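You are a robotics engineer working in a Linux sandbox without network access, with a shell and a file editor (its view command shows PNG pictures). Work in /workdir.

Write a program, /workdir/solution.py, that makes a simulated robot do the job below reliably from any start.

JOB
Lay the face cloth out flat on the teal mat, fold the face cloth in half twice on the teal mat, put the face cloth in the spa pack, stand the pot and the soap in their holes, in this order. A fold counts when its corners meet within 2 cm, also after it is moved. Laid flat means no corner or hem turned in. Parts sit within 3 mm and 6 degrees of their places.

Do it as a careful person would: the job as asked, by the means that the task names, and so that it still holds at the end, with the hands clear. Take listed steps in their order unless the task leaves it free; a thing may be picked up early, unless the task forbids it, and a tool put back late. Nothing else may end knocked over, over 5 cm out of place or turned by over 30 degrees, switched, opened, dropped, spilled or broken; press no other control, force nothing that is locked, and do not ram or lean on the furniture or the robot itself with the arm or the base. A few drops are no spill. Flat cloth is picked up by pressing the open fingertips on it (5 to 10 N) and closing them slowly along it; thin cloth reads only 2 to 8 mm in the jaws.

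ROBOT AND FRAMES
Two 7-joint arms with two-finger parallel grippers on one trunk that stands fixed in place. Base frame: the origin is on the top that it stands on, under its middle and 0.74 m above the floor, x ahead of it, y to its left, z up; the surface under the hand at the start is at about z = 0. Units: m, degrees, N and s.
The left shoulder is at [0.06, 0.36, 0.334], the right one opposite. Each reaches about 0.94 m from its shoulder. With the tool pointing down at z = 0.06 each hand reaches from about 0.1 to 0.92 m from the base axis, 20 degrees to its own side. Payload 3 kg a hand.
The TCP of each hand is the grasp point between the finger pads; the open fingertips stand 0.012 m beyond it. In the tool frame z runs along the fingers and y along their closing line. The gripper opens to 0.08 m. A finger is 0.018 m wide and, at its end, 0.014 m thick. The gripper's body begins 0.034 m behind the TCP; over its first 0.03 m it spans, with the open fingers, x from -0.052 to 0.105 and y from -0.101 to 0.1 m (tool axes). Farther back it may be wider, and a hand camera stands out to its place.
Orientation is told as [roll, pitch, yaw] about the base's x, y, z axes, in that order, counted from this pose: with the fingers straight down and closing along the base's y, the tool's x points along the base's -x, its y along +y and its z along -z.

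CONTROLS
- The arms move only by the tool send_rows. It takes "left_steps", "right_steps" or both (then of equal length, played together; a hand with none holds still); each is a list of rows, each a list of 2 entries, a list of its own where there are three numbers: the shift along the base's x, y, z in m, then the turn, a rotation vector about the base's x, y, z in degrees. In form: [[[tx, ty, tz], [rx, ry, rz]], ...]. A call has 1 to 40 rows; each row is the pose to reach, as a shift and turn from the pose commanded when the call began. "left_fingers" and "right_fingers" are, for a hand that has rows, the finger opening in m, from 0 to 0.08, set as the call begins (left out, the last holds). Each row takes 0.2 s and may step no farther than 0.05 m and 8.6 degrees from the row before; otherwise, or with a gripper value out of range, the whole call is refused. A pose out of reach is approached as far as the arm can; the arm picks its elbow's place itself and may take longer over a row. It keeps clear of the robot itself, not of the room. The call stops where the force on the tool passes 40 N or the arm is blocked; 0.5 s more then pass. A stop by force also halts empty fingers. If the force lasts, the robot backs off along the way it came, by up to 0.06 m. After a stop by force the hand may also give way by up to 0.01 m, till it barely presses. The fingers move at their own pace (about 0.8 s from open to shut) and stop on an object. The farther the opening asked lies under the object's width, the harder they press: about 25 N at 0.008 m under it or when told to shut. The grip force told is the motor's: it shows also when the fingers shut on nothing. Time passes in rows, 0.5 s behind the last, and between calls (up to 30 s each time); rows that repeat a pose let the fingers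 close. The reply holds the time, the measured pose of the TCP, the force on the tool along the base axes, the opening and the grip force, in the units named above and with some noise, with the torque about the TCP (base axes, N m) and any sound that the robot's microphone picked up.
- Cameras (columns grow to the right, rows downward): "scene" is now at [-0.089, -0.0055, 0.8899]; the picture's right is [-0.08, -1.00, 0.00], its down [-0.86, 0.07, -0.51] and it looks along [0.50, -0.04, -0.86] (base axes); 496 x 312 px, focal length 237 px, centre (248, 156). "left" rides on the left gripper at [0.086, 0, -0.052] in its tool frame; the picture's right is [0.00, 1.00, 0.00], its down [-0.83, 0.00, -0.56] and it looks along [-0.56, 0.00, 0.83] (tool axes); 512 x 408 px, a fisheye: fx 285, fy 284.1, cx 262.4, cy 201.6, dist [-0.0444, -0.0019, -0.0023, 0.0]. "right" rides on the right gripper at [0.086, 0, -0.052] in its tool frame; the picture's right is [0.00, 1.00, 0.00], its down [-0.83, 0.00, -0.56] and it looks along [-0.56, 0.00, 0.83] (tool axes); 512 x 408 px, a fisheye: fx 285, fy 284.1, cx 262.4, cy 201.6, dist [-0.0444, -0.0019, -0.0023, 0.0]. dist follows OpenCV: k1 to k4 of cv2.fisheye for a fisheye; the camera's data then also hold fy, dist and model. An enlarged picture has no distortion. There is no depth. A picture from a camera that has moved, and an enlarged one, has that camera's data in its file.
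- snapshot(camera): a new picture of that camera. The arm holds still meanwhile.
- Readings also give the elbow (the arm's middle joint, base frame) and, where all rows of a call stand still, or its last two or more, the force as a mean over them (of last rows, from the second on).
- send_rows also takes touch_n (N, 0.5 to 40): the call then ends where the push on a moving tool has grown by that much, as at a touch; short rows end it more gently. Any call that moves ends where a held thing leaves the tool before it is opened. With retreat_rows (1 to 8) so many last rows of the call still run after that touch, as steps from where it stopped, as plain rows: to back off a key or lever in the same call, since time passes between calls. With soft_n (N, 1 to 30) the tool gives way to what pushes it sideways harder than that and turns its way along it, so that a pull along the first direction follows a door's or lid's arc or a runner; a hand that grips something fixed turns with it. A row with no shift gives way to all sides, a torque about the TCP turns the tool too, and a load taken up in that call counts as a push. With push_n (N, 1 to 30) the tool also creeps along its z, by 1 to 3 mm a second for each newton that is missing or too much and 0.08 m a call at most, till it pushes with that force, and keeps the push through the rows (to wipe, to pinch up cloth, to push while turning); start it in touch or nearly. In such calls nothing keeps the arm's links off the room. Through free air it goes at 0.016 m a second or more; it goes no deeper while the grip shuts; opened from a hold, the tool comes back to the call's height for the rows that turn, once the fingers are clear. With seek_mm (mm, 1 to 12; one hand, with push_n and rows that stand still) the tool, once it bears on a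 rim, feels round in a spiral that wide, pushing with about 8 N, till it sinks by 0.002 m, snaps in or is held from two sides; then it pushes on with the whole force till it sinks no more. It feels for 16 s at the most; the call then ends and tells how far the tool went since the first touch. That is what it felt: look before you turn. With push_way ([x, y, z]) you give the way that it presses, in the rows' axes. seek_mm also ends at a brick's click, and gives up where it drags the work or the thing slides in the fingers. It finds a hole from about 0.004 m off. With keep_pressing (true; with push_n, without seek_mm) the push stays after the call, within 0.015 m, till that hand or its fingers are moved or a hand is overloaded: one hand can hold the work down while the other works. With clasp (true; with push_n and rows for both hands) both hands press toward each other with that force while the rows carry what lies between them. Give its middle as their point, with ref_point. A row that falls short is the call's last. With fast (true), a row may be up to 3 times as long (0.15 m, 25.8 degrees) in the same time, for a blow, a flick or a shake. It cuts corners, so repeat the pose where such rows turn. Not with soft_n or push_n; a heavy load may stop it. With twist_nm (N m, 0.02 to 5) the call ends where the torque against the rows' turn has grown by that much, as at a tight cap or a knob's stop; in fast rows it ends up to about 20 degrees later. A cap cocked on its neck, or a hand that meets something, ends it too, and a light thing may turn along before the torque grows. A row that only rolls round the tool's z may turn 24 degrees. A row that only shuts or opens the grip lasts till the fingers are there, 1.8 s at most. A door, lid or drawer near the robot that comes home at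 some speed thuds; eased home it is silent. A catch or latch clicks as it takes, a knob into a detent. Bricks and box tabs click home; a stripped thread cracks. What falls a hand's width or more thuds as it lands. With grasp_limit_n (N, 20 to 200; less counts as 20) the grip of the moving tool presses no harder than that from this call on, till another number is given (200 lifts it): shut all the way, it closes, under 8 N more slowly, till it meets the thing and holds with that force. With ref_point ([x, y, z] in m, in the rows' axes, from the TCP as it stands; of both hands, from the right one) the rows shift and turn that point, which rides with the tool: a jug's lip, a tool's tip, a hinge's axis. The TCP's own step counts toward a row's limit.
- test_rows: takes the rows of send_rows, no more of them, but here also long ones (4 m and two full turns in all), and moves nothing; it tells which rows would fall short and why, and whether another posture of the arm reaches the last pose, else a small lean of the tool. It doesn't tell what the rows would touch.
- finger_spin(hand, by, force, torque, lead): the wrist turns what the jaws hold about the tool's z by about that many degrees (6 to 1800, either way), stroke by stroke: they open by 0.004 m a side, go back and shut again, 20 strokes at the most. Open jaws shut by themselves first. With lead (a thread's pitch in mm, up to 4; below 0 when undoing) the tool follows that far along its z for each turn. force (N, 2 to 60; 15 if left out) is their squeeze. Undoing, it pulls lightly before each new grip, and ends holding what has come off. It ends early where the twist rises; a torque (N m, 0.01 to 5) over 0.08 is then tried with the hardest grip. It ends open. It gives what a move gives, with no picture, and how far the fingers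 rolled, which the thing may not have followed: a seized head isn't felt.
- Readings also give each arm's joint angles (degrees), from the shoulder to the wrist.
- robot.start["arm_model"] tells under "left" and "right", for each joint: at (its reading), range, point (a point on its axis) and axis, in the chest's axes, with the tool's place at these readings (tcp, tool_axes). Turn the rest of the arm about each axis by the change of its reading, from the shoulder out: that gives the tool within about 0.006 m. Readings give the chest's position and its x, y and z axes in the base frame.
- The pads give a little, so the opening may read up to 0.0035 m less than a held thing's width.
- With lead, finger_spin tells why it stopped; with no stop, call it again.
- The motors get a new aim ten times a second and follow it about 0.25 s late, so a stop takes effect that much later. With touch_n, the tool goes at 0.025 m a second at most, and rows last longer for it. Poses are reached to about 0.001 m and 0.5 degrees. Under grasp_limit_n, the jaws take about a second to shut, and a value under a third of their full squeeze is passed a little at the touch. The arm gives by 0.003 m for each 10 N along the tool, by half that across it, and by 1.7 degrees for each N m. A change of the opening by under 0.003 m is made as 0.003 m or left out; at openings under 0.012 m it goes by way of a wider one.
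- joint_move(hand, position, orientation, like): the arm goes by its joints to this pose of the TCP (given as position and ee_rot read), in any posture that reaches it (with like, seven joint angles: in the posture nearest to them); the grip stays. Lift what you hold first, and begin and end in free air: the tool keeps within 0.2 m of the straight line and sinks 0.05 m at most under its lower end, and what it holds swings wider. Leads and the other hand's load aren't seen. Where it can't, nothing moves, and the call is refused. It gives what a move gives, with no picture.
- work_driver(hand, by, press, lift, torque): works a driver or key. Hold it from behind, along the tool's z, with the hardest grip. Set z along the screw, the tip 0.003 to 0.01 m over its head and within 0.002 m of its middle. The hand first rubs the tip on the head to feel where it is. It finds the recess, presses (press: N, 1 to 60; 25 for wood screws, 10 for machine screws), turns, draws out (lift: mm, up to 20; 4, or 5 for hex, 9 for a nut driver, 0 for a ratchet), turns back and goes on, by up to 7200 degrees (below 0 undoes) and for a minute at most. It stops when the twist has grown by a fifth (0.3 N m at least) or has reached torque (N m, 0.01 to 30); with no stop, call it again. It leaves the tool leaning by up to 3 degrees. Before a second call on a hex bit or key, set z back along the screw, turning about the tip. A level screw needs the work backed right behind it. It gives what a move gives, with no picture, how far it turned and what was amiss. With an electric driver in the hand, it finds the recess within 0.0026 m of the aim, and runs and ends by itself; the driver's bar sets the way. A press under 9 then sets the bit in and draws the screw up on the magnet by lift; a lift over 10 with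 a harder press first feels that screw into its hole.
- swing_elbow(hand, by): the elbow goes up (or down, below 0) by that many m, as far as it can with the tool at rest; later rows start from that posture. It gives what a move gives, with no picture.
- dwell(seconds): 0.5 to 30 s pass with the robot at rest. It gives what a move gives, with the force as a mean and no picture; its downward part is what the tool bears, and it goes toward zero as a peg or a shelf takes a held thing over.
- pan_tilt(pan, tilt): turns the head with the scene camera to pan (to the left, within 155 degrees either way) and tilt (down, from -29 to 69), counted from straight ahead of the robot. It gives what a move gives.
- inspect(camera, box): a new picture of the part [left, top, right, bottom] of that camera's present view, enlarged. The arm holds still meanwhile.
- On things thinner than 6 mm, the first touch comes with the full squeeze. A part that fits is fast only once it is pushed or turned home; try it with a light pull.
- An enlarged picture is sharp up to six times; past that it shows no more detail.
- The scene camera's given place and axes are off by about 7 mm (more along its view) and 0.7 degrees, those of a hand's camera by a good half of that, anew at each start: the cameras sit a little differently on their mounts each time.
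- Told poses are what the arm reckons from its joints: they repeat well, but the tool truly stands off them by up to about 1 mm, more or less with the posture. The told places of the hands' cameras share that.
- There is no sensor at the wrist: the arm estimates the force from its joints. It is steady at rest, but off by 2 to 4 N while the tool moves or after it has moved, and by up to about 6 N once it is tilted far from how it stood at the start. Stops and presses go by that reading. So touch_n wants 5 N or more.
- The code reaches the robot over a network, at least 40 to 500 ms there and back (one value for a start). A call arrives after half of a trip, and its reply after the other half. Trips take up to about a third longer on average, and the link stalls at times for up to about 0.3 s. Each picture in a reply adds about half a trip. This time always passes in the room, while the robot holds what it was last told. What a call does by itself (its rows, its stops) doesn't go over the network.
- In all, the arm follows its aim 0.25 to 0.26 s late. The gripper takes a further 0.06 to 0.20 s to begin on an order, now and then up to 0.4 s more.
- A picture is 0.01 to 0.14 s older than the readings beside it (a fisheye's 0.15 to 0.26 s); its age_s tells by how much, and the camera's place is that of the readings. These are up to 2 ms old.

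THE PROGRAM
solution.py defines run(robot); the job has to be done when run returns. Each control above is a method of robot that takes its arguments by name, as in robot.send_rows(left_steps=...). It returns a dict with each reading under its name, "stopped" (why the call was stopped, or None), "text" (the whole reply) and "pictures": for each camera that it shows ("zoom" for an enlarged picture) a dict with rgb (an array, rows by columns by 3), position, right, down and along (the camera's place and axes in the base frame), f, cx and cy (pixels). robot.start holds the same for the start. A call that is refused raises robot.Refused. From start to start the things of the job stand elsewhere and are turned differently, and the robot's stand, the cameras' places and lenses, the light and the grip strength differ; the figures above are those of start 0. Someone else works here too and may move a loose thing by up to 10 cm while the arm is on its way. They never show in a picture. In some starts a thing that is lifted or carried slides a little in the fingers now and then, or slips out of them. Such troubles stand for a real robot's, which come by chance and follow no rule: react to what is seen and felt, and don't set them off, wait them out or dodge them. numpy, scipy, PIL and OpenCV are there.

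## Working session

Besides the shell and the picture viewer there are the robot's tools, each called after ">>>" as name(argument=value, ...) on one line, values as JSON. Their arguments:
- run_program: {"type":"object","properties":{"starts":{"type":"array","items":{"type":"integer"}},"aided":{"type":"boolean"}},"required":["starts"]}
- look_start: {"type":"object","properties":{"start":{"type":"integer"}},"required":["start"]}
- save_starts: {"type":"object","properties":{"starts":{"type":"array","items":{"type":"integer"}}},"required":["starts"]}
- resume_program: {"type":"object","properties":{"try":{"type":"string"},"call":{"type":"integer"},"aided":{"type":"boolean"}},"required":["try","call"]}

Start 0 reads:
t: 0.0
left_position: [0.552, 0.2107, 0.2473]
left_ee_rot: [0.0, 0.0, 0.0]
left_contact_force: [0.0, 0.0, 0.0]
left_torque: [0.0, 0.0, 0.0]
left_width: 0.0801
left_grip_force: 0.1
left_joint angles: [12.3, 0.5, 4.6, 131.4, -0.1, 48.1, 17.0]
left_elbow: [0.1418, 0.335, 0.6489]
right_position: [0.6063, -0.3374, 0.286]
right_ee_rot: [0.0, 0.1, -0.1]
right_contact_force: [0.0, 0.0, 0.0]
right_torque: [0.0, 0.0, 0.0]
right_width: 0.0801
right_grip_force: 0.0
right_joint angles: [3.9, 2.7, -1.5, 122.3, 0.1, 55.1, 2.4]
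right_elbow: [0.1572, -0.356, 0.6461]
chest position: [-0.0, -0.0002, 0.3339]
chest axes: [[1.0, 0.0, 0.0], [0.0, 1.0, 0.0], [0.0, 0.0, 1.0]]
head pan, tilt: [-4.4, 59.6]
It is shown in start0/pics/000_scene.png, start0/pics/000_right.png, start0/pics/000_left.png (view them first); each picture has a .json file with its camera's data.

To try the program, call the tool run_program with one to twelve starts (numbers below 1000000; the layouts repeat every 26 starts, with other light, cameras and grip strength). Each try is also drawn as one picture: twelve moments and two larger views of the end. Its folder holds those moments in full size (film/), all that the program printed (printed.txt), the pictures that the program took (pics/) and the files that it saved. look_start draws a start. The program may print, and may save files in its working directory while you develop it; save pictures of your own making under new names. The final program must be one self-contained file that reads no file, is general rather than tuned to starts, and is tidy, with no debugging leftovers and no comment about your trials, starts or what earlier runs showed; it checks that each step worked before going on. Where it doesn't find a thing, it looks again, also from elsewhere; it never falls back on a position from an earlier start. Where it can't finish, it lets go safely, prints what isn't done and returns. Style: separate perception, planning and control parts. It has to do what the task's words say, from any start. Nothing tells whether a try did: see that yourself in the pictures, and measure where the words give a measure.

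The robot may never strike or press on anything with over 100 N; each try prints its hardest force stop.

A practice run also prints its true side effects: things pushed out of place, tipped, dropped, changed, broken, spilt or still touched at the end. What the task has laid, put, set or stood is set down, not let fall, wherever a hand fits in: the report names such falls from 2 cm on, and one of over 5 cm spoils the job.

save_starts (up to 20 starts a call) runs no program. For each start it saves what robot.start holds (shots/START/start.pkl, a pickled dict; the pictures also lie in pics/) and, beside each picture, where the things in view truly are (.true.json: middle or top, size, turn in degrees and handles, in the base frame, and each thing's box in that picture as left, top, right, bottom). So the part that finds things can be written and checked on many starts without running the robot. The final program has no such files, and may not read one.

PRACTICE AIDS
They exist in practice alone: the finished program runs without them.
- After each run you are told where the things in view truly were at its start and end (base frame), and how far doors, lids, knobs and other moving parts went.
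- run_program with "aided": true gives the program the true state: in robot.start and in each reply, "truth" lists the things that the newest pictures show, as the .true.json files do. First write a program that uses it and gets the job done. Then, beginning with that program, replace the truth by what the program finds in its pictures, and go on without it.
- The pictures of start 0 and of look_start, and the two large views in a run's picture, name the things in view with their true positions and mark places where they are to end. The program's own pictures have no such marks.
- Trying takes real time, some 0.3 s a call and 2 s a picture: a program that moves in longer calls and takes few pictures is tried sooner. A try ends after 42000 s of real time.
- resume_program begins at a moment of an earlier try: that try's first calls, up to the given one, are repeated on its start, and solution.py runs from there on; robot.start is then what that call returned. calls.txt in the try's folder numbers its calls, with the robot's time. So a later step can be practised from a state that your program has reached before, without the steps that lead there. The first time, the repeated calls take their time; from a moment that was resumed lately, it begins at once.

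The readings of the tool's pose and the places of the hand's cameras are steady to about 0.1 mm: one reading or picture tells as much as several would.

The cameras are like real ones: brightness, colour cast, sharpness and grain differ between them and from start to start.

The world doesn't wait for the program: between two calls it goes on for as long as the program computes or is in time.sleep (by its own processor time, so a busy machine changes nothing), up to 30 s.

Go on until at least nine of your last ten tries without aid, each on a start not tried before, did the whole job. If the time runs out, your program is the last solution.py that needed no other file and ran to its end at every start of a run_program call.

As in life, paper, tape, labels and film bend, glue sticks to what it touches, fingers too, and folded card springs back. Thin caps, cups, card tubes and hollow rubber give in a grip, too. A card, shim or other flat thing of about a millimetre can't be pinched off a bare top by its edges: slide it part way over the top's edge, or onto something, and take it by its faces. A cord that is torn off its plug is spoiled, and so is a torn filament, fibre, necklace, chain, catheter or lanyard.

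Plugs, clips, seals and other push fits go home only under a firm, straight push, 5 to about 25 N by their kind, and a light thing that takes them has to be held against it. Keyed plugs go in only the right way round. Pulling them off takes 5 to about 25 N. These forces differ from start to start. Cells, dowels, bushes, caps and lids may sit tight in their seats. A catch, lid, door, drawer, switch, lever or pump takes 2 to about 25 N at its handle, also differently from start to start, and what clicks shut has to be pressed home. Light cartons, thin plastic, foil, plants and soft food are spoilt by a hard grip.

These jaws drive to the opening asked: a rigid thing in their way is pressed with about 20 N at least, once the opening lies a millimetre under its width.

```bash
cd /workdir; ls -laR . | head -50; cat start0/pics/*.json; nproc; free -g; python3 -c "import cv2, numpy, scipy; print(cv2.__version__, numpy.__version__, scipy.__version__)"; python3 --version
```

```text
.:
total 16
drwxr-xr-x  4 agent agent 4096 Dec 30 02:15 .
drwxr-xr-x 22 root  root  4096 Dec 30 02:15 ..
drwxr-xr-x  2 agent agent 4096 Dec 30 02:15 pics
drwxr-xr-x  3 agent agent 4096 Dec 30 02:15 start0

./pics:
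total 8
drwxr-xr-x 2 agent agent 4096 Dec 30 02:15 .
drwxr-xr-x 4 agent agent 4096 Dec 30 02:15 ..

./start0:
total 12
drwxr-xr-x 3 agent agent 4096 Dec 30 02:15 .
drwxr-xr-x 4 agent agent 4096 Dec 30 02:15 ..
drwxr-xr-x 2 agent agent 4096 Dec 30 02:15 pics

./start0/pics:
total 836
drwxr-xr-x 2 agent agent   4096 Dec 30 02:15 .
drwxr-xr-x 3 agent agent   4096 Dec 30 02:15 ..
-rw-r--r-- 1 agent agent    270 Jan  1  1970 000_left.json
-rw-r--r-- 1 agent agent 247325 Jan  1  1970 000_left.png
-rw-r--r-- 1 agent agent    271 Jan  1  1970 000_right.json
-rw-r--r-- 1 agent agent 331868 Jan  1  1970 000_right.png
-rw-r--r-- 1 agent agent    199 Jan  1  1970 000_scene.json
-rw-r--r-- 1 agent agent 247374 Jan  1  1970 000_scene.png
{"position": [0.4656, 0.2107, 0.299], "right": [0.0013, 1.0, -0.001], "down": [0.8267, -0.0006, 0.5627], "along": [0.5627, -0.0016, -0.8267], "f": 285.0, "cx": 262.4, "cy": 201.6, "fy": 284.1, "dist": [-0.0444, -0.0019, -0.0023, 0.0], "model": "fisheye", "age_s": 0.211}{"position": [0.5196, -0.3376, 0.3375], "right": [0.0029, 1.0, -0.0015], "down": [0.8278, -0.0016, 0.561], "along": [0.561, -0.0029, -0.8278], "f": 285.0, "cx": 262.4, "cy": 201.6, "fy": 284.1, "dist": [-0.0444, -0.0019, -0.0023, 0.0], "model": "fisheye", "age_s": 0.207}{"position": [-0.089, -0.0055, 0.8899], "right": [-0.0774, -0.997, 0.0], "down": [-0.8601, 0.0668, -0.5058], "along": [0.5042, -0.0391, -0.8627], "f": 236.8, "cx": 248.0, "cy": 156.0, "age_s": 0.051}2
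               total        used        free      shared  buff/cache   available
Mem:               3           0           3           0           0           3
Swap:              0           0           0
4.12.0 2.3.5 1.16.1
Python 3.13.15
```

View /workdir/start0/pics/000_scene.png

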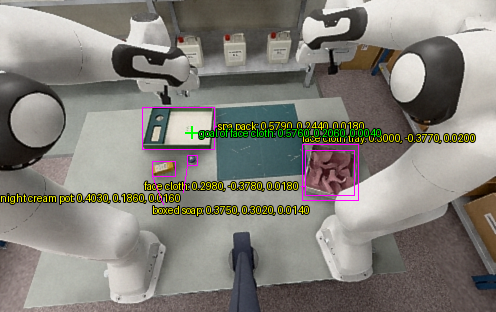

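View /workdir/start0/pics/000_left.png

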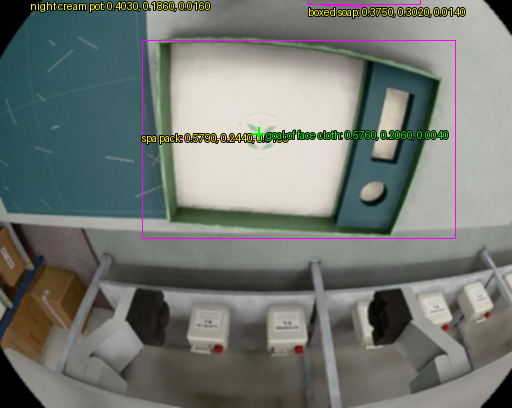

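View /workdir/start0/pics/000_right.png

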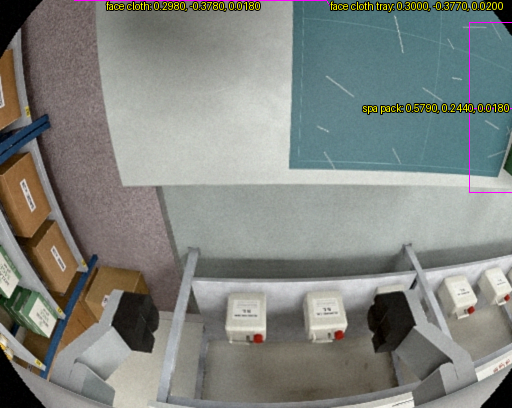

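>>> save_starts(starts=[0,1,2,3,4,5,6,7,8,9,10,11,12])

```text
shots/0: start.pkl, pics/000_scene.true.json, pics/000_right.true.json, pics/000_left.true.json
shots/1: start.pkl, pics/000_scene.true.json, pics/000_right.true.json, pics/000_left.true.json
shots/2: start.pkl, pics/000_scene.true.json, pics/000_right.true.json, pics/000_left.true.json
shots/3: start.pkl, pics/000_scene.true.json, pics/000_right.true.json, pics/000_left.true.json
shots/4: start.pkl, pics/000_scene.true.json, pics/000_right.true.json, pics/000_left.true.json
shots/5: start.pkl, pics/000_scene.true.json, pics/000_right.true.json, pics/000_left.true.json
shots/6: start.pkl, pics/000_scene.true.json, pics/000_right.true.json, pics/000_left.true.json
shots/7: start.pkl, pics/000_scene.true.json, pics/000_right.true.json, pics/000_left.true.json
shots/8: start.pkl, pics/000_scene.true.json, pics/000_right.true.json, pics/000_left.true.json
shots/9: start.pkl, pics/000_scene.true.json, pics/000_right.true.json, pics/000_left.true.json
shots/10: start.pkl, pics/000_scene.true.json, pics/000_right.true.json, pics/000_left.true.json
shots/11: start.pkl, pics/000_scene.true.json, pics/000_right.true.json, pics/000_left.true.json
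shots/12: start.pkl, pics/000_scene.true.json, pics/000_right.true.json, pics/000_left.true.json
```

>>> look_start(start=1)

```text
t: 0.0
left_position: [0.466, 0.3096, 0.2971]
left_ee_rot: [0.0, 0.1, -0.1]
left_contact_force: [0.0, 0.0, 0.0]
left_torque: [0.0, 0.0, 0.0]
left_width: 0.08
left_grip_force: 0.0
left_joint angles: [3.8, -21.7, 3.1, 146.9, 1.4, 54.9, 5.9]
left_elbow: [0.0198, 0.3581, 0.6581]
right_position: [0.67, -0.1627, 0.2922]
right_ee_rot: [0.0, 0.0, 0.0]
right_contact_force: [0.0, 0.0, 0.0]
right_torque: [0.0, 0.0, 0.0]
right_width: 0.08
right_grip_force: 0.1
right_joint angles: [13.7, 18.0, 4.8, 100.4, -1.7, 61.6, 19.0]
right_elbow: [0.2289, -0.3121, 0.6091]
chest position: [0.0001, 0.0001, 0.334]
chest axes: [[1.0, 0.0, 0.0], [0.0, 1.0, 0.0], [0.0, 0.0, 1.0]]
head pan, tilt: [-3.1, 58.9]
pictures: runs/002_start1/pics/000_scene.png, runs/002_start1/pics/000_right.png, runs/002_start1/pics/000_left.png
```

```bash
cd /workdir; ls shots/0 shots/0/pics; cat shots/0/pics/000_scene.true.json; echo; cat shots/1/pics/000_scene.true.json; python3 -c "
import pickle
d=pickle.load(open('shots/0/start.pkl','rb'))
for k,v in d.items():
    if k!='pictures': print(k,':',v)
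for k,v in d['pictures'].items(): print(k,{a:(b if a!='rgb' else b.shape) for a,b in v.items()})
"
```

```text
shots/0:
pics
start.pkl

shots/0/pics:
000_left.json
000_left.png
000_left.true.json
000_right.json
000_right.png
000_right.true.json
000_scene.json
000_scene.png
000_scene.true.json
{"time_s": 0.0, "things": [{"name": "face cloth", "centre": [0.298, -0.378, 0.018], "corners": [[0.349, -0.494, 0.007], [0.415, -0.358, 0.007], [0.242, -0.256, 0.011], [0.174, -0.421, 0.016]], "top_z": 0.048, "own_corners": [[0.174, -0.421, 0.016], [0.349, -0.494, 0.007], [0.415, -0.358, 0.007], [0.242, -0.256, 0.011]], "lies_open": 0.4, "box": [305, 150, 354, 195]}, {"name": "teal mat", "top": [0.5, -0.11, 0.0], "size": [0.39, 0.39], "yaw": 90.0}, {"name": "spa pack", "top": [0.576, 0.206, 0.004], "size": [0.204, 0.206], "yaw": 85.0}, {"name": "spa pack", "centre": [0.579, 0.244, 0.018], "size": [0.29, 0.216, 0.035], "yaw": 85.0, "tilt": 0, "foot_top_z": [0.0, 0.035], "box": [142, 107, 214, 149]}, {"name": "night cream pot", "centre": [0.403, 0.186, 0.016], "size": [0.035, 0.035, 0.032], "yaw": 102.0, "tilt": 0, "foot_top_z": [0.0, 0.032], "box": [187, 155, 197, 165]}, {"name": "boxed soap", "centre": [0.375, 0.302, 0.014], "size": [0.033, 0.085, 0.027], "yaw": 14.0, "tilt": 0, "foot_top_z": [0.0, 0.027], "box": [152, 161, 175, 176]}, {"name": "face cloth tray", "centre": [0.3, -0.377, 0.02], "size": [0.19, 0.21, 0.04], "yaw": 67.0, "tilt": 0, "foot_top_z": [0.0, 0.04], "box": [302, 144, 358, 200]}]}
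{"time_s": 0.0, "things": [{"name": "face cloth", "centre": [0.292, -0.282, 0.018], "corners": [[0.208, -0.384, 0.016], [0.396, -0.355, 0.007], [0.381, -0.204, 0.007], [0.181, -0.207, 0.011]], "top_z": 0.048, "own_corners": [[0.208, -0.384, 0.016], [0.396, -0.355, 0.007], [0.381, -0.204, 0.007], [0.181, -0.207, 0.011]], "lies_open": 0.4, "box": [283, 159, 335, 208]}, {"name": "teal mat", "top": [0.5, -0.01, 0.0], "size": [0.39, 0.39], "yaw": 90.0}, {"name": "spa pack", "top": [0.567, 0.307, 0.004], "size": [0.204, 0.206], "yaw": 90.0}, {"name": "spa pack", "centre": [0.567, 0.345, 0.018], "size": [0.29, 0.216, 0.035], "yaw": 90.0, "tilt": 0, "foot_top_z": [0.0, 0.035], "box": [132, 117, 200, 160]}, {"name": "night cream pot", "centre": [0.375, 0.287, 0.016], "size": [0.035, 0.035, 0.032], "yaw": 88.0, "tilt": 0, "foot_top_z": [0.0, 0.032], "box": [171, 168, 181, 178]}, {"name": "boxed soap", "centre": [0.387, 0.362, 0.014], "size": [0.033, 0.085, 0.027], "yaw": 117.0, "tilt": 0, "foot_top_z": [0.0, 0.027], "box": [152, 161, 167, 182]}]}stopped : None
text : t: 0.0
left_position: [0.552, 0.2107, 0.2473]
left_ee_rot: [0.0, 0.0, 0.0]
left_contact_force: [0.0, 0.0, 0.0]
left_torque: [0.0, 0.0, 0.0]
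left_width: 0.0801
left_grip_force: 0.1
left_joint angles: [12.3, 0.5, 4.6, 131.4, -0.1, 48.1, 17.0]
left_elbow: [0.1418, 0.335, 0.6489]
right_position: [0.6063, -0.3374, 0.286]
right_ee_rot: [0.0, 0.1, -0.1]
right_contact_force: [0.0, 0.0, 0.0]
right_torque: [0.0, 0.0, 0.0]
right_width: 0.0801
right_grip_force: 0.0
right_joint angles: [3.9, 2.7, -1.5, 122.3, 0.1, 55.1, 2.4]
right_elbow: [0.1572, -0.356, 0.6461]
chest position: [-0.0, -0.0002, 0.3339]
chest axes: [[1.0, 0.0, 0.0], [0.0, 1.0, 0.0], [0.0, 0.0, 1.0]]
head pan, tilt: [-4.4, 59.6]
t : 0.0
left_position : [0.552, 0.2107, 0.2473]
left_ee_rot : [0.0, 0.0, 0.0]
left_contact_force : [0.0, 0.0, 0.0]
left_torque : [0.0, 0.0, 0.0]
left_width : 0.0801
left_grip_force : 0.1
left_joint angles : [12.3, 0.5, 4.6, 131.4, -0.1, 48.1, 17.0]
left_elbow : [0.1418, 0.335, 0.6489]
right_position : [0.6063, -0.3374, 0.286]
right_ee_rot : [0.0, 0.1, -0.1]
right_contact_force : [0.0, 0.0, 0.0]
right_torque : [0.0, 0.0, 0.0]
right_width : 0.0801
right_grip_force : 0.0
right_joint angles : [3.9, 2.7, -1.5, 122.3, 0.1, 55.1, 2.4]
right_elbow : [0.1572, -0.356, 0.6461]
chest position : [-0.0, -0.0002, 0.3339]
chest axes : [[1.0, 0.0, 0.0], [0.0, 1.0, 0.0], [0.0, 0.0, 1.0]]
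head pan, tilt : [-4.4, 59.6]
arm_model : {'left': {'at': [12.29, 0.51, 4.62, 131.39, -0.05, 48.11, 16.96], 'range': [[-164.0, 164.0], [-99.0, 99.0], [-164.0, 164.0], [6.0, 174.0], [-164.0, 164.0], [-33.0, 179.0], [-209.0, 119.0]], 'point': [[0.06, 0.36, 0.0], [0.06, 0.36, 0.0], [0.0628, 0.3594, 0.316], [0.1417, 0.3354, 0.3153], [0.4678, 0.2361, 0.1202], [0.4678, 0.2361, 0.1202], [0.552, 0.2105, 0.0132]], 'axis': [[0.0, 0.0, -1.0], [0.2128, 0.9771, 0.0], [-0.0087, 0.0019, -1.0], [0.2909, 0.9568, -0.0007], [-0.712, 0.217, 0.6679], [0.2915, 0.9566, 0.0], [0.0001, 0.0, 1.0]], 'slides': [False, False, False, False, False, False, False], 'tcp': [0.552, 0.2105, -0.0868], 'tool_axes': [[-1.0, -0.0002, 0.0001], [-0.0002, 1.0, 0.0], [-0.0001, 0.0, -1.0]]}, 'right': {'at': [3.85, 2.69, -1.49, 122.32, 0.07, 55.11, 2.42], 'range': [[-164.0, 164.0], [-99.0, 99.0], [-164.0, 164.0], [6.0, 174.0], [-164.0, 164.0], [-33.0, 179.0], [-209.0, 119.0]], 'point': [[0.06, -0.36, 0.0], [0.06, -0.36, 0.0], [0.0748, -0.359, 0.3157], [0.1571, -0.3556, 0.3118], [0.5187, -0.3409, 0.1591], [0.5187, -0.3409, 0.1591], [0.6064, -0.3374, 0.0519]], 'axis': [[0.0, 0.0, 1.0], [-0.0672, 0.9977, 0.0], [0.0468, 0.0031, 0.9989], [-0.0412, 0.9992, -0.0012], [0.8184, 0.033, -0.5737], [-0.0405, 0.9992, -0.0002], [-0.002, -0.0003, -1.0]], 'slides': [False, False, False, False, False, False, False], 'tcp': [0.6062, -0.3374, -0.0481], 'tool_axes': [[-1.0, 0.0016, 0.002], [0.0016, 1.0, -0.0003], [-0.002, -0.0003, -1.0]]}}
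scene {'position': array([-0.089 , -0.0055,  0.8899]), 'right': array([-0.0774, -0.997 ,  0.    ]), 'down': array([-0.8601,  0.0668, -0.5058]), 'along': array([ 0.5042, -0.0391, -0.8627]), 'f': 236.8, 'cx': 248.0, 'cy': 156.0, 'age_s': 0.051, 'rgb': (312, 496, 3)}
right {'position': array([ 0.5196, -0.3376,  0.3375]), 'right': array([ 0.0029,  1.    , -0.0015]), 'down': array([ 0.8278, -0.0016,  0.561 ]), 'along': array([ 0.561 , -0.0029, -0.8278]), 'f': 285.0, 'cx': 262.4, 'cy': 201.6, 'fy': 284.1, 'dist': array([-0.0444, -0.0019, -0.0023,  0.    ]), 'model': 'fisheye', 'age_s': 0.207, 'rgb': (408, 512, 3)}
left {'position': array([0.4656, 0.2107, 0.299 ]), 'right': array([ 0.0013,  1.    , -0.001 ]), 'down': array([ 8.267e-01, -6.000e-04,  5.627e-01]), 'along': array([ 0.5627, -0.0016, -0.8267]), 'f': 285.0, 'cx': 262.4, 'cy': 201.6, 'fy': 284.1, 'dist': array([-0.0444, -0.0019, -0.0023,  0.    ]), 'model': 'fisheye', 'age_s': 0.211, 'rgb': (408, 512, 3)}
```

```bash
cd /workdir; mkdir -p tools view; cat > tools/mont.py <<'E'
import sys,cv2,numpy as np
def montage(ims,cols,scale=1):
    ims=[cv2.resize(i,None,fx=scale,fy=scale,interpolation=cv2.INTER_CUBIC if scale>1 else cv2.INTER_AREA) if scale!=1 else i for i in ims]
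    h=max(i.shape[0] for i in ims);w=max(i.shape[1] for i in ims)
    rows=(len(ims)+cols-1)//cols
    out=np.zeros((h*rows,w*cols,3),np.uint8)
    for k,i in enumerate(ims):
        out[(k//cols)*h:(k//cols)*h+i.shape[0],(k%cols)*w:(k%cols)*w+i.shape[1]]=i
    return out
if __name__=='__main__':
    out,cols,scale=sys.argv[1],int(sys.argv[2]),float(sys.argv[3])
    ims=[]
    for f in sys.argv[4:]:
        im=cv2.imread(f)
        cv2.putText(im,'/'.join(f.split('/')[-3::2])[-30:],(3,12),0,0.4,(0,255,255),1)
        ims.append(im)
    cv2.imwrite(out,montage(ims,cols,scale))
E
python3 tools/mont.py view/m.png 3 1 $(for i in 1 2 3 4 5 6 7 8 9 10 11 12; do echo shots/$i/pics/000_scene.png; done)
```

```text
(no output)
```

View /workdir/view/m.png

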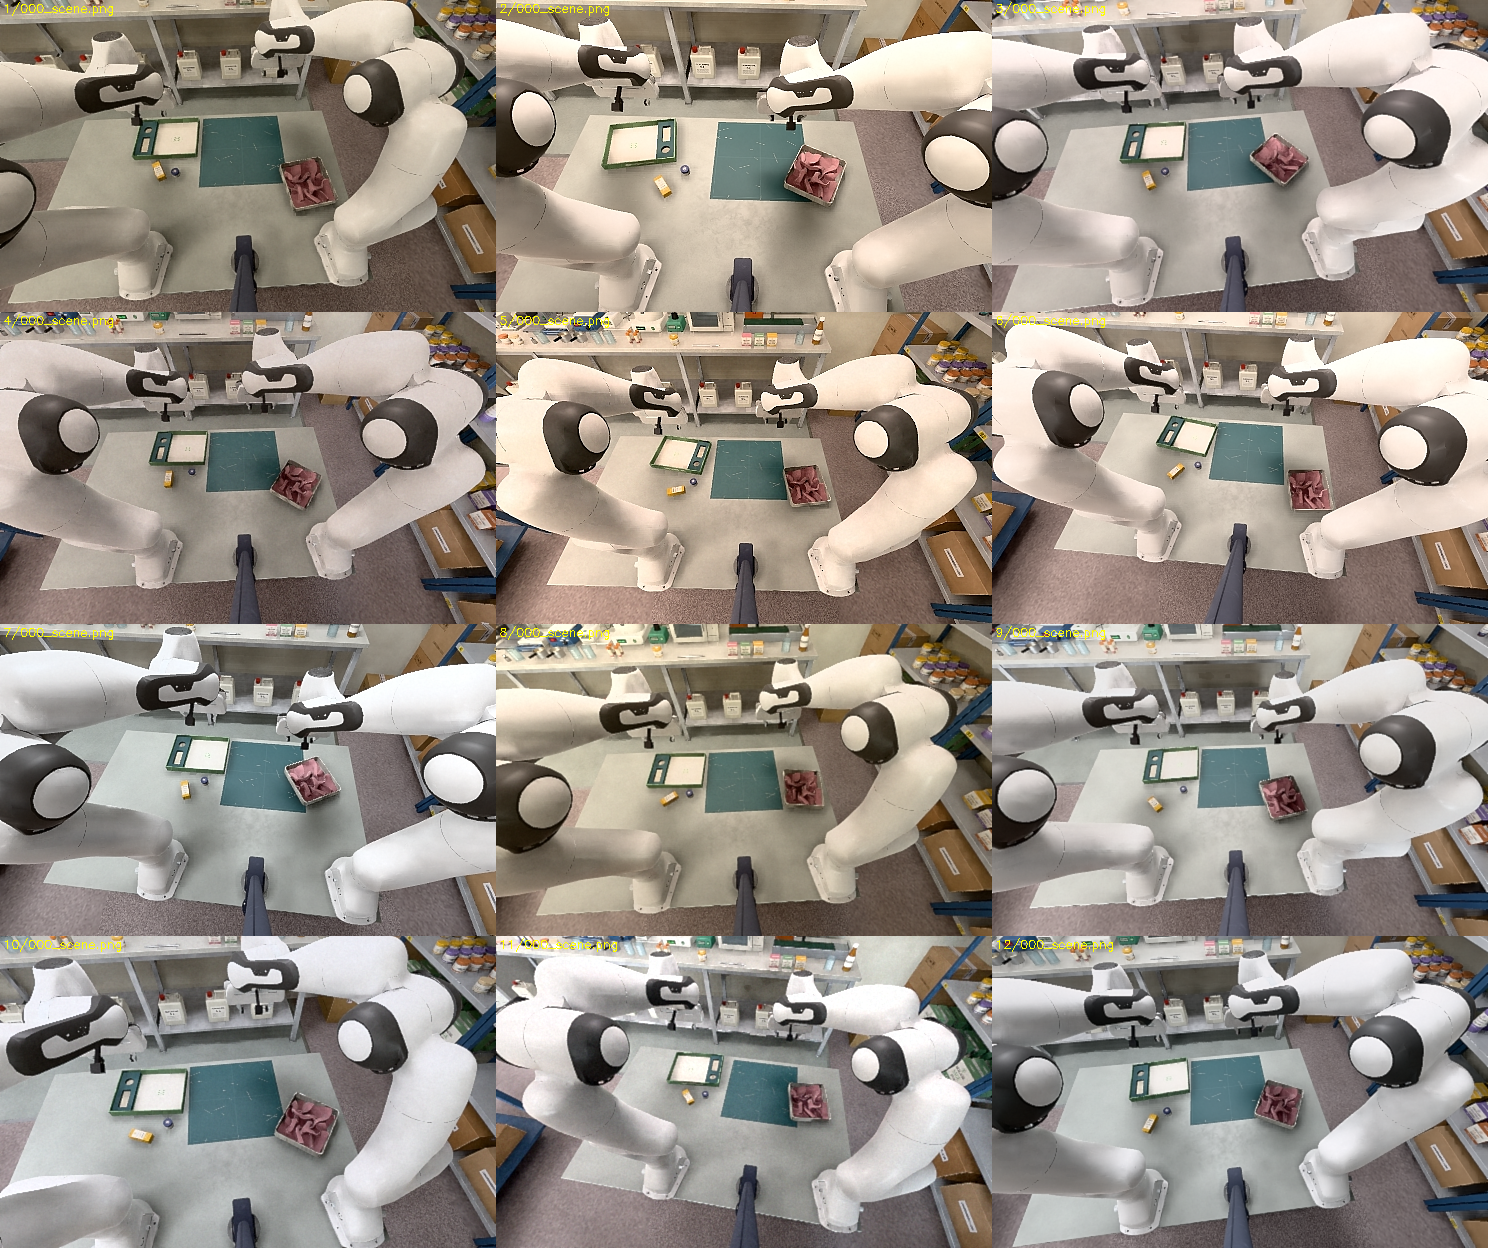

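```bash
cd /workdir; python3 -c "
import json,pickle
for i in range(13):
    t=json.load(open(f'shots/{i}/pics/000_scene.true.json'))['things']
    d=pickle.load(open(f'shots/{i}/start.pkl','rb'))
    print('--',i,d['left_position'],d['right_position'],d['head pan, tilt'],d['pictures']['scene']['position'],d['pictures']['scene']['f'], d['chest position'])
    for x in t:
        print('   ',x['name'],x.get('centre',x.get('top')),x.get('size'),x.get('yaw'),x.get('own_corners',''),x.get('top_z',''),x.get('lies_open',''))
"
```

```text
-- 0 [0.552, 0.2107, 0.2473] [0.6063, -0.3374, 0.286] [-4.4, 59.6] [-0.089  -0.0055  0.8899] 236.8 [-0.0, -0.0002, 0.3339]
    face cloth [0.298, -0.378, 0.018] None None [[0.174, -0.421, 0.016], [0.349, -0.494, 0.007], [0.415, -0.358, 0.007], [0.242, -0.256, 0.011]] 0.048 0.4
    teal mat [0.5, -0.11, 0.0] [0.39, 0.39] 90.0   
    spa pack [0.576, 0.206, 0.004] [0.204, 0.206] 85.0   
    spa pack [0.579, 0.244, 0.018] [0.29, 0.216, 0.035] 85.0   
    night cream pot [0.403, 0.186, 0.016] [0.035, 0.035, 0.032] 102.0   
    boxed soap [0.375, 0.302, 0.014] [0.033, 0.085, 0.027] 14.0   
    face cloth tray [0.3, -0.377, 0.02] [0.19, 0.21, 0.04] 67.0   
-- 1 [0.466, 0.3096, 0.2971] [0.67, -0.1627, 0.2922] [-3.1, 58.9] [-0.088  -0.0039  0.8908] 222.9 [0.0001, 0.0001, 0.334]
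    face cloth [0.292, -0.282, 0.018] None None [[0.208, -0.384, 0.016], [0.396, -0.355, 0.007], [0.381, -0.204, 0.007], [0.181, -0.207, 0.011]] 0.048 0.4
    teal mat [0.5, -0.01, 0.0] [0.39, 0.39] 90.0   
    spa pack [0.567, 0.307, 0.004] [0.204, 0.206] 90.0   
    spa pack [0.567, 0.345, 0.018] [0.29, 0.216, 0.035] 90.0   
    night cream pot [0.375, 0.287, 0.016] [0.035, 0.035, 0.032] 88.0   
    boxed soap [0.387, 0.362, 0.014] [0.033, 0.085, 0.027] 117.0   
-- 2 [0.5416, 0.3959, 0.2686] [0.4963, -0.1308, 0.2553] [2.1, 56.7] [-0.0853  0.0027  0.8937] 253.9 [0.0001, -0.0, 0.3341]
    face cloth [0.415, -0.277, 0.018] None None [[0.288, -0.312, 0.016], [0.457, -0.397, 0.007], [0.533, -0.265, 0.007], [0.367, -0.152, 0.011]] 0.048 0.4
    teal mat [0.5, -0.06, 0.0] [0.39, 0.39] 90.0   
    spa pack [0.545, 0.489, 0.004] [0.204, 0.206] -81.0   
    spa pack [0.551, 0.451, 0.018] [0.29, 0.216, 0.035] -81.0   
    night cream pot [0.418, 0.243, 0.016] [0.035, 0.035, 0.032] 101.0   
    boxed soap [0.347, 0.32, 0.014] [0.033, 0.085, 0.027] -52.0   
    face cloth tray [0.416, -0.276, 0.02] [0.19, 0.21, 0.04] 64.0   
-- 3 [0.5612, 0.3128, 0.2889] [0.5209, -0.1017, 0.3036] [-6.1, 58.8] [-0.0882 -0.0076  0.891 ] 215.3 [-0.0001, 0.0002, 0.334]
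    face cloth [0.413, -0.248, 0.018] None None [[0.392, -0.378, 0.016], [0.54, -0.259, 0.007], [0.452, -0.136, 0.007], [0.28, -0.239, 0.011]] 0.048 0.4
    teal mat [0.5, -0.01, 0.0] [0.39, 0.39] 90.0   
    spa pack [0.577, 0.305, 0.004] [0.204, 0.206] 87.0   
    spa pack [0.579, 0.343, 0.018] [0.29, 0.216, 0.035] 87.0   
    night cream pot [0.401, 0.279, 0.016] [0.035, 0.035, 0.032] 80.0   
    boxed soap [0.37, 0.351, 0.014] [0.033, 0.085, 0.027] 114.0   
    face cloth tray [0.413, -0.246, 0.02] [0.19, 0.21, 0.04] 129.0   
-- 4 [0.5763, 0.2956, 0.264] [0.5524, -0.0904, 0.3193] [-2.8, 59.7] [-0.0889 -0.0034  0.8899] 190.4 [-0.0, -0.0002, 0.3339]
    face cloth [0.322, -0.268, 0.018] None None [[0.191, -0.284, 0.016], [0.346, -0.393, 0.007], [0.441, -0.274, 0.007], [0.294, -0.138, 0.011]] 0.048 0.4
    teal mat [0.5, -0.01, 0.0] [0.39, 0.39] 90.0   
    spa pack [0.575, 0.305, 0.004] [0.204, 0.206] 89.0   
    spa pack [0.576, 0.343, 0.018] [0.29, 0.216, 0.035] 89.0   
    night cream pot [0.41, 0.258, 0.016] [0.035, 0.035, 0.032] 104.0   
    boxed soap [0.379, 0.374, 0.014] [0.033, 0.085, 0.027] -87.0   
    face cloth tray [0.324, -0.268, 0.02] [0.19, 0.21, 0.04] 55.0   
-- 5 [0.5589, 0.3727, 0.2437] [0.593, -0.1359, 0.2579] [1.8, 57.4] [-0.086   0.0023  0.8928] 191.1 [0.0001, 0.0, 0.3342]
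    face cloth [0.379, -0.3, 0.018] None None [[0.293, -0.4, 0.016], [0.481, -0.376, 0.007], [0.471, -0.225, 0.007], [0.27, -0.223, 0.011]] 0.048 0.39
    teal mat [0.5, -0.01, 0.0] [0.39, 0.39] 90.0   
    spa pack [0.577, 0.413, 0.004] [0.204, 0.206] -99.0   
    spa pack [0.571, 0.375, 0.018] [0.29, 0.216, 0.035] -99.0   
    night cream pot [0.387, 0.277, 0.016] [0.035, 0.035, 0.032] 86.0   
    boxed soap [0.338, 0.359, 0.014] [0.033, 0.085, 0.027] -166.0   
    face cloth tray [0.38, -0.299, 0.02] [0.19, 0.21, 0.04] 97.0   
-- 6 [0.5501, 0.3857, 0.2482] [0.5408, -0.1441, 0.2884] [5.0, 61.5] [-0.0915  0.006   0.8876] 187.6 [0.0001, -0.0001, 0.3341]
    face cloth [0.28, -0.318, 0.018] None None [[0.19, -0.414, 0.016], [0.379, -0.398, 0.007], [0.375, -0.247, 0.007], [0.175, -0.237, 0.011]] 0.048 0.4
    teal mat [0.5, -0.01, 0.0] [0.39, 0.39] 90.0   
    spa pack [0.559, 0.308, 0.004] [0.204, 0.206] 80.0   
    spa pack [0.565, 0.345, 0.018] [0.29, 0.216, 0.035] 80.0   
    night cream pot [0.371, 0.248, 0.016] [0.035, 0.035, 0.032] 94.0   
    boxed soap [0.33, 0.356, 0.014] [0.033, 0.085, 0.027] 54.0   
    face cloth tray [0.281, -0.317, 0.02] [0.19, 0.21, 0.04] 95.0   
-- 7 [0.49, 0.2458, 0.3475] [0.51, -0.1347, 0.2485] [6.5, 58.2] [-0.0875  0.0083  0.8917] 213.1 [0.0001, -0.0, 0.3341]
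    face cloth [0.47, -0.232, 0.018] None None [[0.422, -0.355, 0.016], [0.591, -0.27, 0.007], [0.53, -0.131, 0.007], [0.341, -0.196, 0.011]] 0.048 0.4
    teal mat [0.5, -0.01, 0.0] [0.39, 0.39] 90.0   
    spa pack [0.579, 0.299, 0.004] [0.204, 0.206] 91.0   
    spa pack [0.578, 0.337, 0.018] [0.29, 0.216, 0.035] 91.0   
    night cream pot [0.414, 0.274, 0.016] [0.035, 0.035, 0.032] 92.0   
    boxed soap [0.361, 0.355, 0.014] [0.033, 0.085, 0.027] 111.0   
    face cloth tray [0.47, -0.231, 0.02] [0.19, 0.21, 0.04] 117.0   
-- 8 [0.5029, 0.3224, 0.313] [0.6386, -0.1818, 0.2569] [-1.8, 56.8] [-0.0853 -0.0023  0.8935] 194.9 [0.0001, -0.0002, 0.3341]
    face cloth [0.41, -0.317, 0.018] None None [[0.302, -0.393, 0.016], [0.49, -0.415, 0.007], [0.516, -0.266, 0.007], [0.322, -0.216, 0.011]] 0.048 0.4
    teal mat [0.5, -0.01, 0.0] [0.39, 0.39] 90.0   
    spa pack [0.563, 0.307, 0.004] [0.204, 0.206] 88.0   
    spa pack [0.565, 0.345, 0.018] [0.29, 0.216, 0.035] 88.0   
    night cream pot [0.408, 0.264, 0.016] [0.035, 0.035, 0.032] 96.0   
    boxed soap [0.386, 0.364, 0.014] [0.033, 0.085, 0.027] -144.0   
    face cloth tray [0.41, -0.316, 0.02] [0.19, 0.21, 0.04] 83.0   
-- 9 [0.4978, 0.342, 0.3141] [0.5343, -0.1863, 0.253] [-2.8, 58.0] [-0.0869 -0.0035  0.892 ] 189.7 [0.0, -0.0001, 0.3339]
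    face cloth [0.339, -0.248, 0.018] None None [[0.259, -0.352, 0.016], [0.445, -0.317, 0.007], [0.426, -0.167, 0.007], [0.226, -0.177, 0.011]] 0.048 0.4
    teal mat [0.5, -0.01, 0.0] [0.39, 0.39] 90.0   
    spa pack [0.577, 0.302, 0.004] [0.204, 0.206] 93.0   
    spa pack [0.575, 0.34, 0.018] [0.29, 0.216, 0.035] 93.0   
    night cream pot [0.405, 0.259, 0.016] [0.035, 0.035, 0.032] 93.0   
    boxed soap [0.331, 0.392, 0.014] [0.033, 0.085, 0.027] -48.0   
    face cloth tray [0.34, -0.246, 0.02] [0.19, 0.21, 0.04] 101.0   
-- 10 [0.4472, 0.3251, 0.348] [0.6638, -0.1107, 0.3223] [-6.6, 55.1] [-0.0839 -0.0087  0.8958] 245.5 [-0.0001, 0.0001, 0.3342]
    face cloth [0.335, -0.284, 0.018] None None [[0.204, -0.298, 0.016], [0.357, -0.409, 0.007], [0.454, -0.292, 0.007], [0.309, -0.153, 0.011]] 0.048 0.4
    teal mat [0.5, -0.01, 0.0] [0.39, 0.39] 90.0   
    spa pack [0.56, 0.305, 0.004] [0.204, 0.206] 86.0   
    spa pack [0.562, 0.343, 0.018] [0.29, 0.216, 0.035] 86.0   
    night cream pot [0.395, 0.258, 0.016] [0.035, 0.035, 0.032] 79.0   
    boxed soap [0.355, 0.358, 0.014] [0.033, 0.085, 0.027] -21.0   
-- 11 [0.5757, 0.3792, 0.3252] [0.6558, -0.0927, 0.2642] [8.9, 58.5] [-0.0883  0.0113  0.8914] 192.1 [-0.0, 0.0, 0.3339]
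    face cloth [0.45, -0.257, 0.018] None None [[0.361, -0.354, 0.016], [0.55, -0.336, 0.007], [0.543, -0.184, 0.007], [0.343, -0.176, 0.011]] 0.048 0.4
    teal mat [0.5, -0.01, 0.0] [0.39, 0.39] 90.0   
    spa pack [0.575, 0.421, 0.004] [0.204, 0.206] -86.0   
    spa pack [0.578, 0.383, 0.018] [0.29, 0.216, 0.035] -86.0   
    night cream pot [0.41, 0.286, 0.016] [0.035, 0.035, 0.032] 100.0   
    boxed soap [0.384, 0.374, 0.014] [0.033, 0.085, 0.027] 131.0   
    face cloth tray [0.451, -0.255, 0.02] [0.19, 0.21, 0.04] 96.0   
-- 12 [0.5664, 0.3067, 0.3036] [0.557, -0.1195, 0.3136] [-6.3, 59.2] [-0.0886 -0.0078  0.8906] 205.3 [0.0002, -0.0001, 0.3339]
    face cloth [0.36, -0.246, 0.018] None None [[0.232, -0.279, 0.016], [0.4, -0.366, 0.007], [0.478, -0.236, 0.007], [0.314, -0.12, 0.011]] 0.048 0.4
    teal mat [0.5, -0.01, 0.0] [0.39, 0.39] 90.0   
    spa pack [0.584, 0.301, 0.004] [0.204, 0.206] 94.0   
    spa pack [0.581, 0.339, 0.018] [0.29, 0.216, 0.035] 94.0   
    night cream pot [0.381, 0.289, 0.016] [0.035, 0.035, 0.032] 117.0   
    boxed soap [0.33, 0.363, 0.014] [0.033, 0.085, 0.027] 68.0   
    face cloth tray [0.361, -0.245, 0.02] [0.19, 0.21, 0.04] 63.0   
```

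```bash
cd /workdir; mkdir -p src; cat > src/probe_base.py <<'E'
import json, pickle
import numpy as np
from scipy.spatial.transform import Rotation as Rot
DOWN = np.diag([-1.0, 1.0, -1.0])
def rot(yaw=0, pitch=0, roll=0):
    return Rot.from_euler('xyz',[roll,pitch,yaw],degrees=True)
class R:
    def __init__(s, robot):
        s.r=robot; s.last=robot.start; s.cmd={}
        for h in ('left','right'): s.sync(h)
    def sync(s,h):
        s.cmd[h]=(np.array(s.last[h+'_position']), Rot.from_euler('xyz',s.last[h+'_ee_rot'],degrees=True))
    def pos(s,h): return np.array(s.last[h+'_position'])
    def path(s, paths, fingers=None, **kw):
        args={}
        for h,P in paths.items():
            p0,r0=s.cmd[h]
            args[h+'_steps']=[[[float(v) for v in (np.array(p)-p0)],[float(v) for v in (r*r0.inv()).as_rotvec(degrees=True)]] for p,r in P]
        for h,w in (fingers or {}).items(): args[h+'_fingers']=w
        s.last=s.r.send_rows(**args,**kw)
        for h,P in paths.items():
            if s.last['stopped'] or 'push_n' in kw: s.sync(h)
            else: s.cmd[h]=(np.array(P[-1][0],float),P[-1][1])
        if s.last['stopped']: print('STOP',s.last['stopped'])
        return s.last
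    def move(s, goals, step=0.04, fingers=None, hold=0, **kw):
        n=1
        G={}
        for h,(p,r) in goals.items():
            p0,r0=s.cmd[h]
            p=p0 if p is None else np.array(p,float); r=r0 if r is None else r
            G[h]=(p,r)
            n=max(n,int(np.ceil(np.linalg.norm(p-p0)/step)),int(np.ceil(np.degrees((r*r0.inv()).magnitude())/8)))
        paths={}
        for h,(p,r) in G.items():
            p0,r0=s.cmd[h]; rv=(r*r0.inv()).as_rotvec()
            paths[h]=[(p0+(p-p0)*k/n,Rot.from_rotvec(rv*k/n)*r0) for k in range(1,n+1)]+[(p,r)]*hold
        N=n+hold
        for a in range(0,N,40):
            out=s.path({h:P[a:a+40] for h,P in paths.items()},fingers if a==0 else None,**kw)
            if out['stopped']: break
        return out
    def show(s,tag=''):
        L=s.last
        print(tag,'t',L['t'],*[f"| {h} {L[h+'_position']} {L[h+'_ee_rot']} F{L[h+'_contact_force']} w{L[h+'_width']} g{L[h+'_grip_force']}" for h in ('left','right')])
def thing(rep,name,key='centre'):
    T=rep['truth']
    if isinstance(T,dict): T=T['things']
    for t in T:
        if t['name']==name and key in t: return t
E
cat > src/p1.py <<'E'
def run(robot):
    r=R(robot)
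    print(robot.start['truth'])
    cl=thing(robot.start,'face cloth'); pk=thing(robot.start,'spa pack')
    b=cl['box']
    o=robot.inspect(camera='scene',box=[b[0]-15,b[1]-10,b[2]+15,b[3]+10])
    print(o['text'], o.keys(), {k:(v if k!='rgb' else v.shape) for k,v in o['pictures']['zoom'].items()})
    o=robot.inspect(camera='scene',box=[130,95,240,185])
    c=np.array(cl['centre']); p=np.array(pk['centre'])
    o=r.move({'right':([c[0]+0.03,c[1],0.2],rot(0,34)),'left':([p[0]+0.03,p[1],0.2],rot(0,34))})
    print(o['text'], o.keys(), o['pictures'].keys())
    o=robot.snapshot(camera='right'); print(o['text'])
    o=robot.snapshot(camera='left')
    o=robot.inspect(camera='right',box=[110,60,410,340]);print({k:(v if k!='rgb' else v.shape) for k,v in o['pictures']['zoom'].items()})
    o=robot.inspect(camera='left',box=[80,60,440,340])
    o=r.move({'left':([0.42,0.25,0.15],rot(0,34))})
    o=robot.snapshot(camera='left')
    o=robot.inspect(camera='left',box=[110,60,410,340])
    print(o['truth'])
E
cat src/probe_base.py src/p1.py > solution.py
```

```text
(no output)
```

>>> run_program(starts=[0], aided=true)

```text
start 0: the program crashed; ended at 0 s after 0 calls; force stops 0; side effects: none; picture: runs/003_start0/film.png
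truly, at the start (base frame, m): face cloth middle [0.298, -0.378, 0.018], its own corners [[0.174, -0.421, 0.016], [0.349, -0.494, 0.007], [0.415, -0.358, 0.007], [0.242, -0.256, 0.011]], 40% lying open; teal mat top [0.5, -0.11, 0.0], turned 90.0 degrees; spa pack top [0.576, 0.206, 0.004], turned 85.0 degrees; spa pack middle [0.579, 0.244, 0.018], turned 85.0 degrees; night cream pot middle [0.403, 0.186, 0.016], turned 102.0 degrees; boxed soap middle [0.375, 0.302, 0.014], turned 14.0 degrees; face cloth tray middle [0.3, -0.377, 0.02], turned 67.0 degrees
truly, at the end (base frame, m): face cloth middle [0.298, -0.378, 0.018], its own corners [[0.174, -0.421, 0.016], [0.349, -0.494, 0.007], [0.415, -0.358, 0.007], [0.242, -0.256, 0.011]], 40% lying open; teal mat top [0.5, -0.11, 0.0], turned 90.0 degrees; spa pack top [0.576, 0.206, 0.004], turned 85.0 degrees; spa pack middle [0.579, 0.244, 0.018], turned 85.0 degrees; night cream pot middle [0.403, 0.186, 0.016], turned 102.0 degrees; boxed soap middle [0.375, 0.302, 0.014], turned 14.0 degrees; face cloth tray middle [0.3, -0.377, 0.02], turned 67.0 degrees
[{'name': 'face cloth', 'centre': [0.298, -0.378, 0.018], 'corners': [[0.349, -0.494, 0.007], [0.415, -0.358, 0.007], [0.242, -0.256, 0.011], [0.174, -0.421, 0.016]], 'top_z': 0.048, 'own_corners': [[0.174, -0.421, 0.016], [0.349, -0.494, 0.007], [0.415, -0.358, 0.007], [0.242, -0.256, 0.011]], 'lies_open': 0.4}, {'name': 'teal mat', 'top': [0.5, -0.11, 0.0], 'size': [0.39, 0.39], 'yaw': 90.0}, {'name': 'spa pack', 'top': [0.576, 0.206, 0.004], 'size': [0.204, 0.206], 'yaw': 85.0}, {'name': 'spa pack', 'centre': [0.579, 0.244, 0.018], 'size': [0.29, 0.216, 0.035], 'yaw': 85.0, 'tilt': 0, 'foot_top_z': [0.0, 0.035]}, {'name': 'night cream pot', 'centre':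 [0.403, 0.186, 0.016], 'size': [0.035, 0.035, 0.032], 'yaw': 102.0, 'tilt': 0, 'foot_top_z': [0.0, 0.032]}, {'name': 'boxed soap', 'centre': [0.375, 0.302, 0.014], 'size': [0.033, 0.085, 0.027], 'yaw': 14.0, 'tilt': 0, 'foot_top_z': [0.0, 0.027]}, {'name': 'face cloth tray', 'centre': [0.3, -0.377, 0.02], 'size': [0.19, 0.21, 0.04], 'yaw': 67.0, 'tilt': 0, 'foot_top_z': [0.0, 0.04]}]
Traceback (most recent call last):
  File "solution.py", line 55, in run
    b=cl['box']
      ~~^^^^^^^
KeyError: 'box'
```

```bash
cd /workdir; sed -i "s/b=cl\['box'\]/b=[305,150,354,195]/" src/p1.py; cat src/probe_base.py src/p1.py > solution.py
```

```text
(no output)
```

>>> run_program(starts=[0], aided=true)

```text
start 0: the program ran to its end; ended at 6 s after 10 calls; force stops 0; side effects: none; picture: runs/004_start0/film.png
truly, at the start (base frame, m): face cloth middle [0.298, -0.378, 0.018], its own corners [[0.174, -0.421, 0.016], [0.349, -0.494, 0.007], [0.415, -0.358, 0.007], [0.242, -0.256, 0.011]], 40% lying open; teal mat top [0.5, -0.11, 0.0], turned 90.0 degrees; spa pack top [0.576, 0.206, 0.004], turned 85.0 degrees; spa pack middle [0.579, 0.244, 0.018], turned 85.0 degrees; night cream pot middle [0.403, 0.186, 0.016], turned 102.0 degrees; boxed soap middle [0.375, 0.302, 0.014], turned 14.0 degrees; face cloth tray middle [0.3, -0.377, 0.02], turned 67.0 degrees
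truly, at the end (base frame, m): face cloth middle [0.298, -0.378, 0.018], its own corners [[0.174, -0.421, 0.016], [0.349, -0.494, 0.007], [0.415, -0.358, 0.007], [0.242, -0.256, 0.011]], 40% lying open; teal mat top [0.5, -0.11, 0.0], turned 90.0 degrees; spa pack top [0.576, 0.206, 0.004], turned 85.0 degrees; spa pack middle [0.579, 0.244, 0.018], turned 85.0 degrees; night cream pot middle [0.403, 0.186, 0.016], turned 102.0 degrees; boxed soap middle [0.375, 0.302, 0.014], turned 14.0 degrees; face cloth tray middle [0.3, -0.377, 0.02], turned 67.0 degrees
ft_width: 0.0801
left_grip_force: 0.0
left_joint angles: [7.7, 31.4, 2.6, 91.7, 4.6, 90.6, 8.9]
left_elbow: [0.2929, 0.3251, 0.561]
right_position: [0.3278, -0.378, 0.1997]
right_ee_rot: [0.2, 34.1, 0.1]
right_contact_force: [0.4, 2.2, 0.9]
right_torque: [-0.23, -0.09, 0.22]
right_width: 0.0801
right_grip_force: 0.2
right_joint angles: [0.9, -14.5, -3.8, 154.3, -2.3, 74.3, -1.2]
right_elbow: [0.06, -0.366, 0.661]
left joints allow a turn about the tool's z of: [260.0, -120.0]
right joints allow a turn about the tool's z of: [120.0, -210.0]
chest position: [-0.0, -0.0002, 0.3339]
chest axes: [[1.0, -0.0001, 0.0], [0.0001, 1.0, 0.0], [0.0, 0.0, 1.0]]
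head pan, tilt: [-4.4, 59.6] dict_keys(['stopped', 'text', 't', 'left_position', 'left_ee_rot', 'left_contact_force', 'left_torque', 'left_width', 'left_grip_force', 'left_joint angles', 'left_elbow', 'right_position', 'right_ee_rot', 'right_contact_force', 'right_torque', 'right_width', 'right_grip_force', 'right_joint angles', 'right_elbow', "left joints allow a turn about the tool's z of", "right joints allow a turn about the tool's z of", 'chest position', 'chest axes', 'head pan, tilt', 'truth', 'pictures']) dict_keys([])
taken
{'position': array([ 0.2851, -0.3784,  0.2907]), 'right': array([0.0015, 1.    , 0.0021]), 'down': array([ 1.    , -0.0015,  0.0024]), 'along': array([ 0.0025,  0.0021, -1.    ]), 'f': 383.1, 'cx': 261.2, 'cy': 259.2, 'age_s': 0.23, 'rgb': (512, 512, 3)}
[{'name': 'face cloth', 'centre': [0.298, -0.378, 0.018], 'corners': [[0.349, -0.494, 0.007], [0.415, -0.358, 0.007], [0.242, -0.256, 0.011], [0.174, -0.421, 0.016]], 'top_z': 0.048, 'own_corners': [[0.174, -0.421, 0.016], [0.349, -0.494, 0.007], [0.415, -0.358, 0.007], [0.242, -0.256, 0.011]], 'lies_open': 0.4}, {'name': 'teal mat', 'top': [0.5, -0.11, 0.0], 'size': [0.39, 0.39], 'yaw': 90.0}, {'name': 'spa pack', 'top': [0.576, 0.206, 0.004], 'size': [0.204, 0.206], 'yaw': 85.0}, {'name': 'spa pack', 'centre': [0.579, 0.244, 0.018], 'size': [0.29, 0.216, 0.035], 'yaw': 85.0, 'tilt': 0, 'foot_top_z': [0.0, 0.035]}, {'name': 'night cream pot', 'centre': [0.403, 0.186, 0.016], 'size': [0.035, 0.035, 0.032], 'yaw': 102.0, 'tilt': 0, 'foot_top_z': [0.0, 0.032]}, {'name': 'boxed soap', 'centre': [0.375, 0.302, 0.014], 'size': [0.033, 0.085, 0.027], 'yaw': 14.0, 'tilt': 0, 'foot_top_z': [0.0, 0.027]}, {'name': 'face cloth tray', 'centre': [0.3, -0.377, 0.02], 'size': [0.19, 0.21, 0.04], 'yaw': 67.0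, 'tilt': 0, 'foot_top_z': [0.0, 0.04]}]
```

```bash
cd /workdir; ls runs/* runs/004*/pics; cat runs/004*/calls.txt
```

```text
runs/002_start1:
pics

runs/003_start0:
film
film.png
pics
printed.txt
solution.py

runs/004_start0:
calls.txt
film
film.png
pics
printed.txt
solution.py

runs/004_start0/pics:
000_left.json
000_left.png
000_right.json
000_right.png
000_scene.json
000_scene.png
001_zoom.json
001_zoom.png
002_zoom.json
002_zoom.png
004_right.json
004_right.png
005_left.json
005_left.png
006_zoom.json
006_zoom.png
007_zoom.json
007_zoom.png
010_left.json
010_left.png
011_zoom.json
011_zoom.png
1 0.1 s inspect
2 0.4 s inspect
3 2.9 s send_rows
4 3.1 s snapshot
5 3.4 s snapshot
6 3.7 s inspect
7 4.0 s inspect
8 5.8 s send_rows
9 6.0 s snapshot
10 6.3 s inspect
```

```bash
cd /workdir; P=runs/004_start0/pics; python3 tools/mont.py view/m.png 3 1 $P/001_zoom.png $P/002_zoom.png $P/004_right.png $P/005_left.png $P/006_zoom.png $P/007_zoom.png $P/010_left.png $P/011_zoom.png; cat $P/001_zoom.json $P/006_zoom.json
```

```text
{"position": [-0.089, -0.0055, 0.8899], "right": [-0.0774, -0.997, 0.0], "down": [-0.8601, 0.0668, -0.5058], "along": [0.5042, -0.0391, -0.8627], "f": 1136.7, "cx": -143.2, "cy": 76.8, "age_s": 0.048}{"position": [0.2851, -0.3784, 0.2907], "right": [0.0015, 1.0, 0.0021], "down": [1.0, -0.0015, 0.0024], "along": [0.0025, 0.0021, -1.0], "f": 383.1, "cx": 261.2, "cy": 259.2, "age_s": 0.23}
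```

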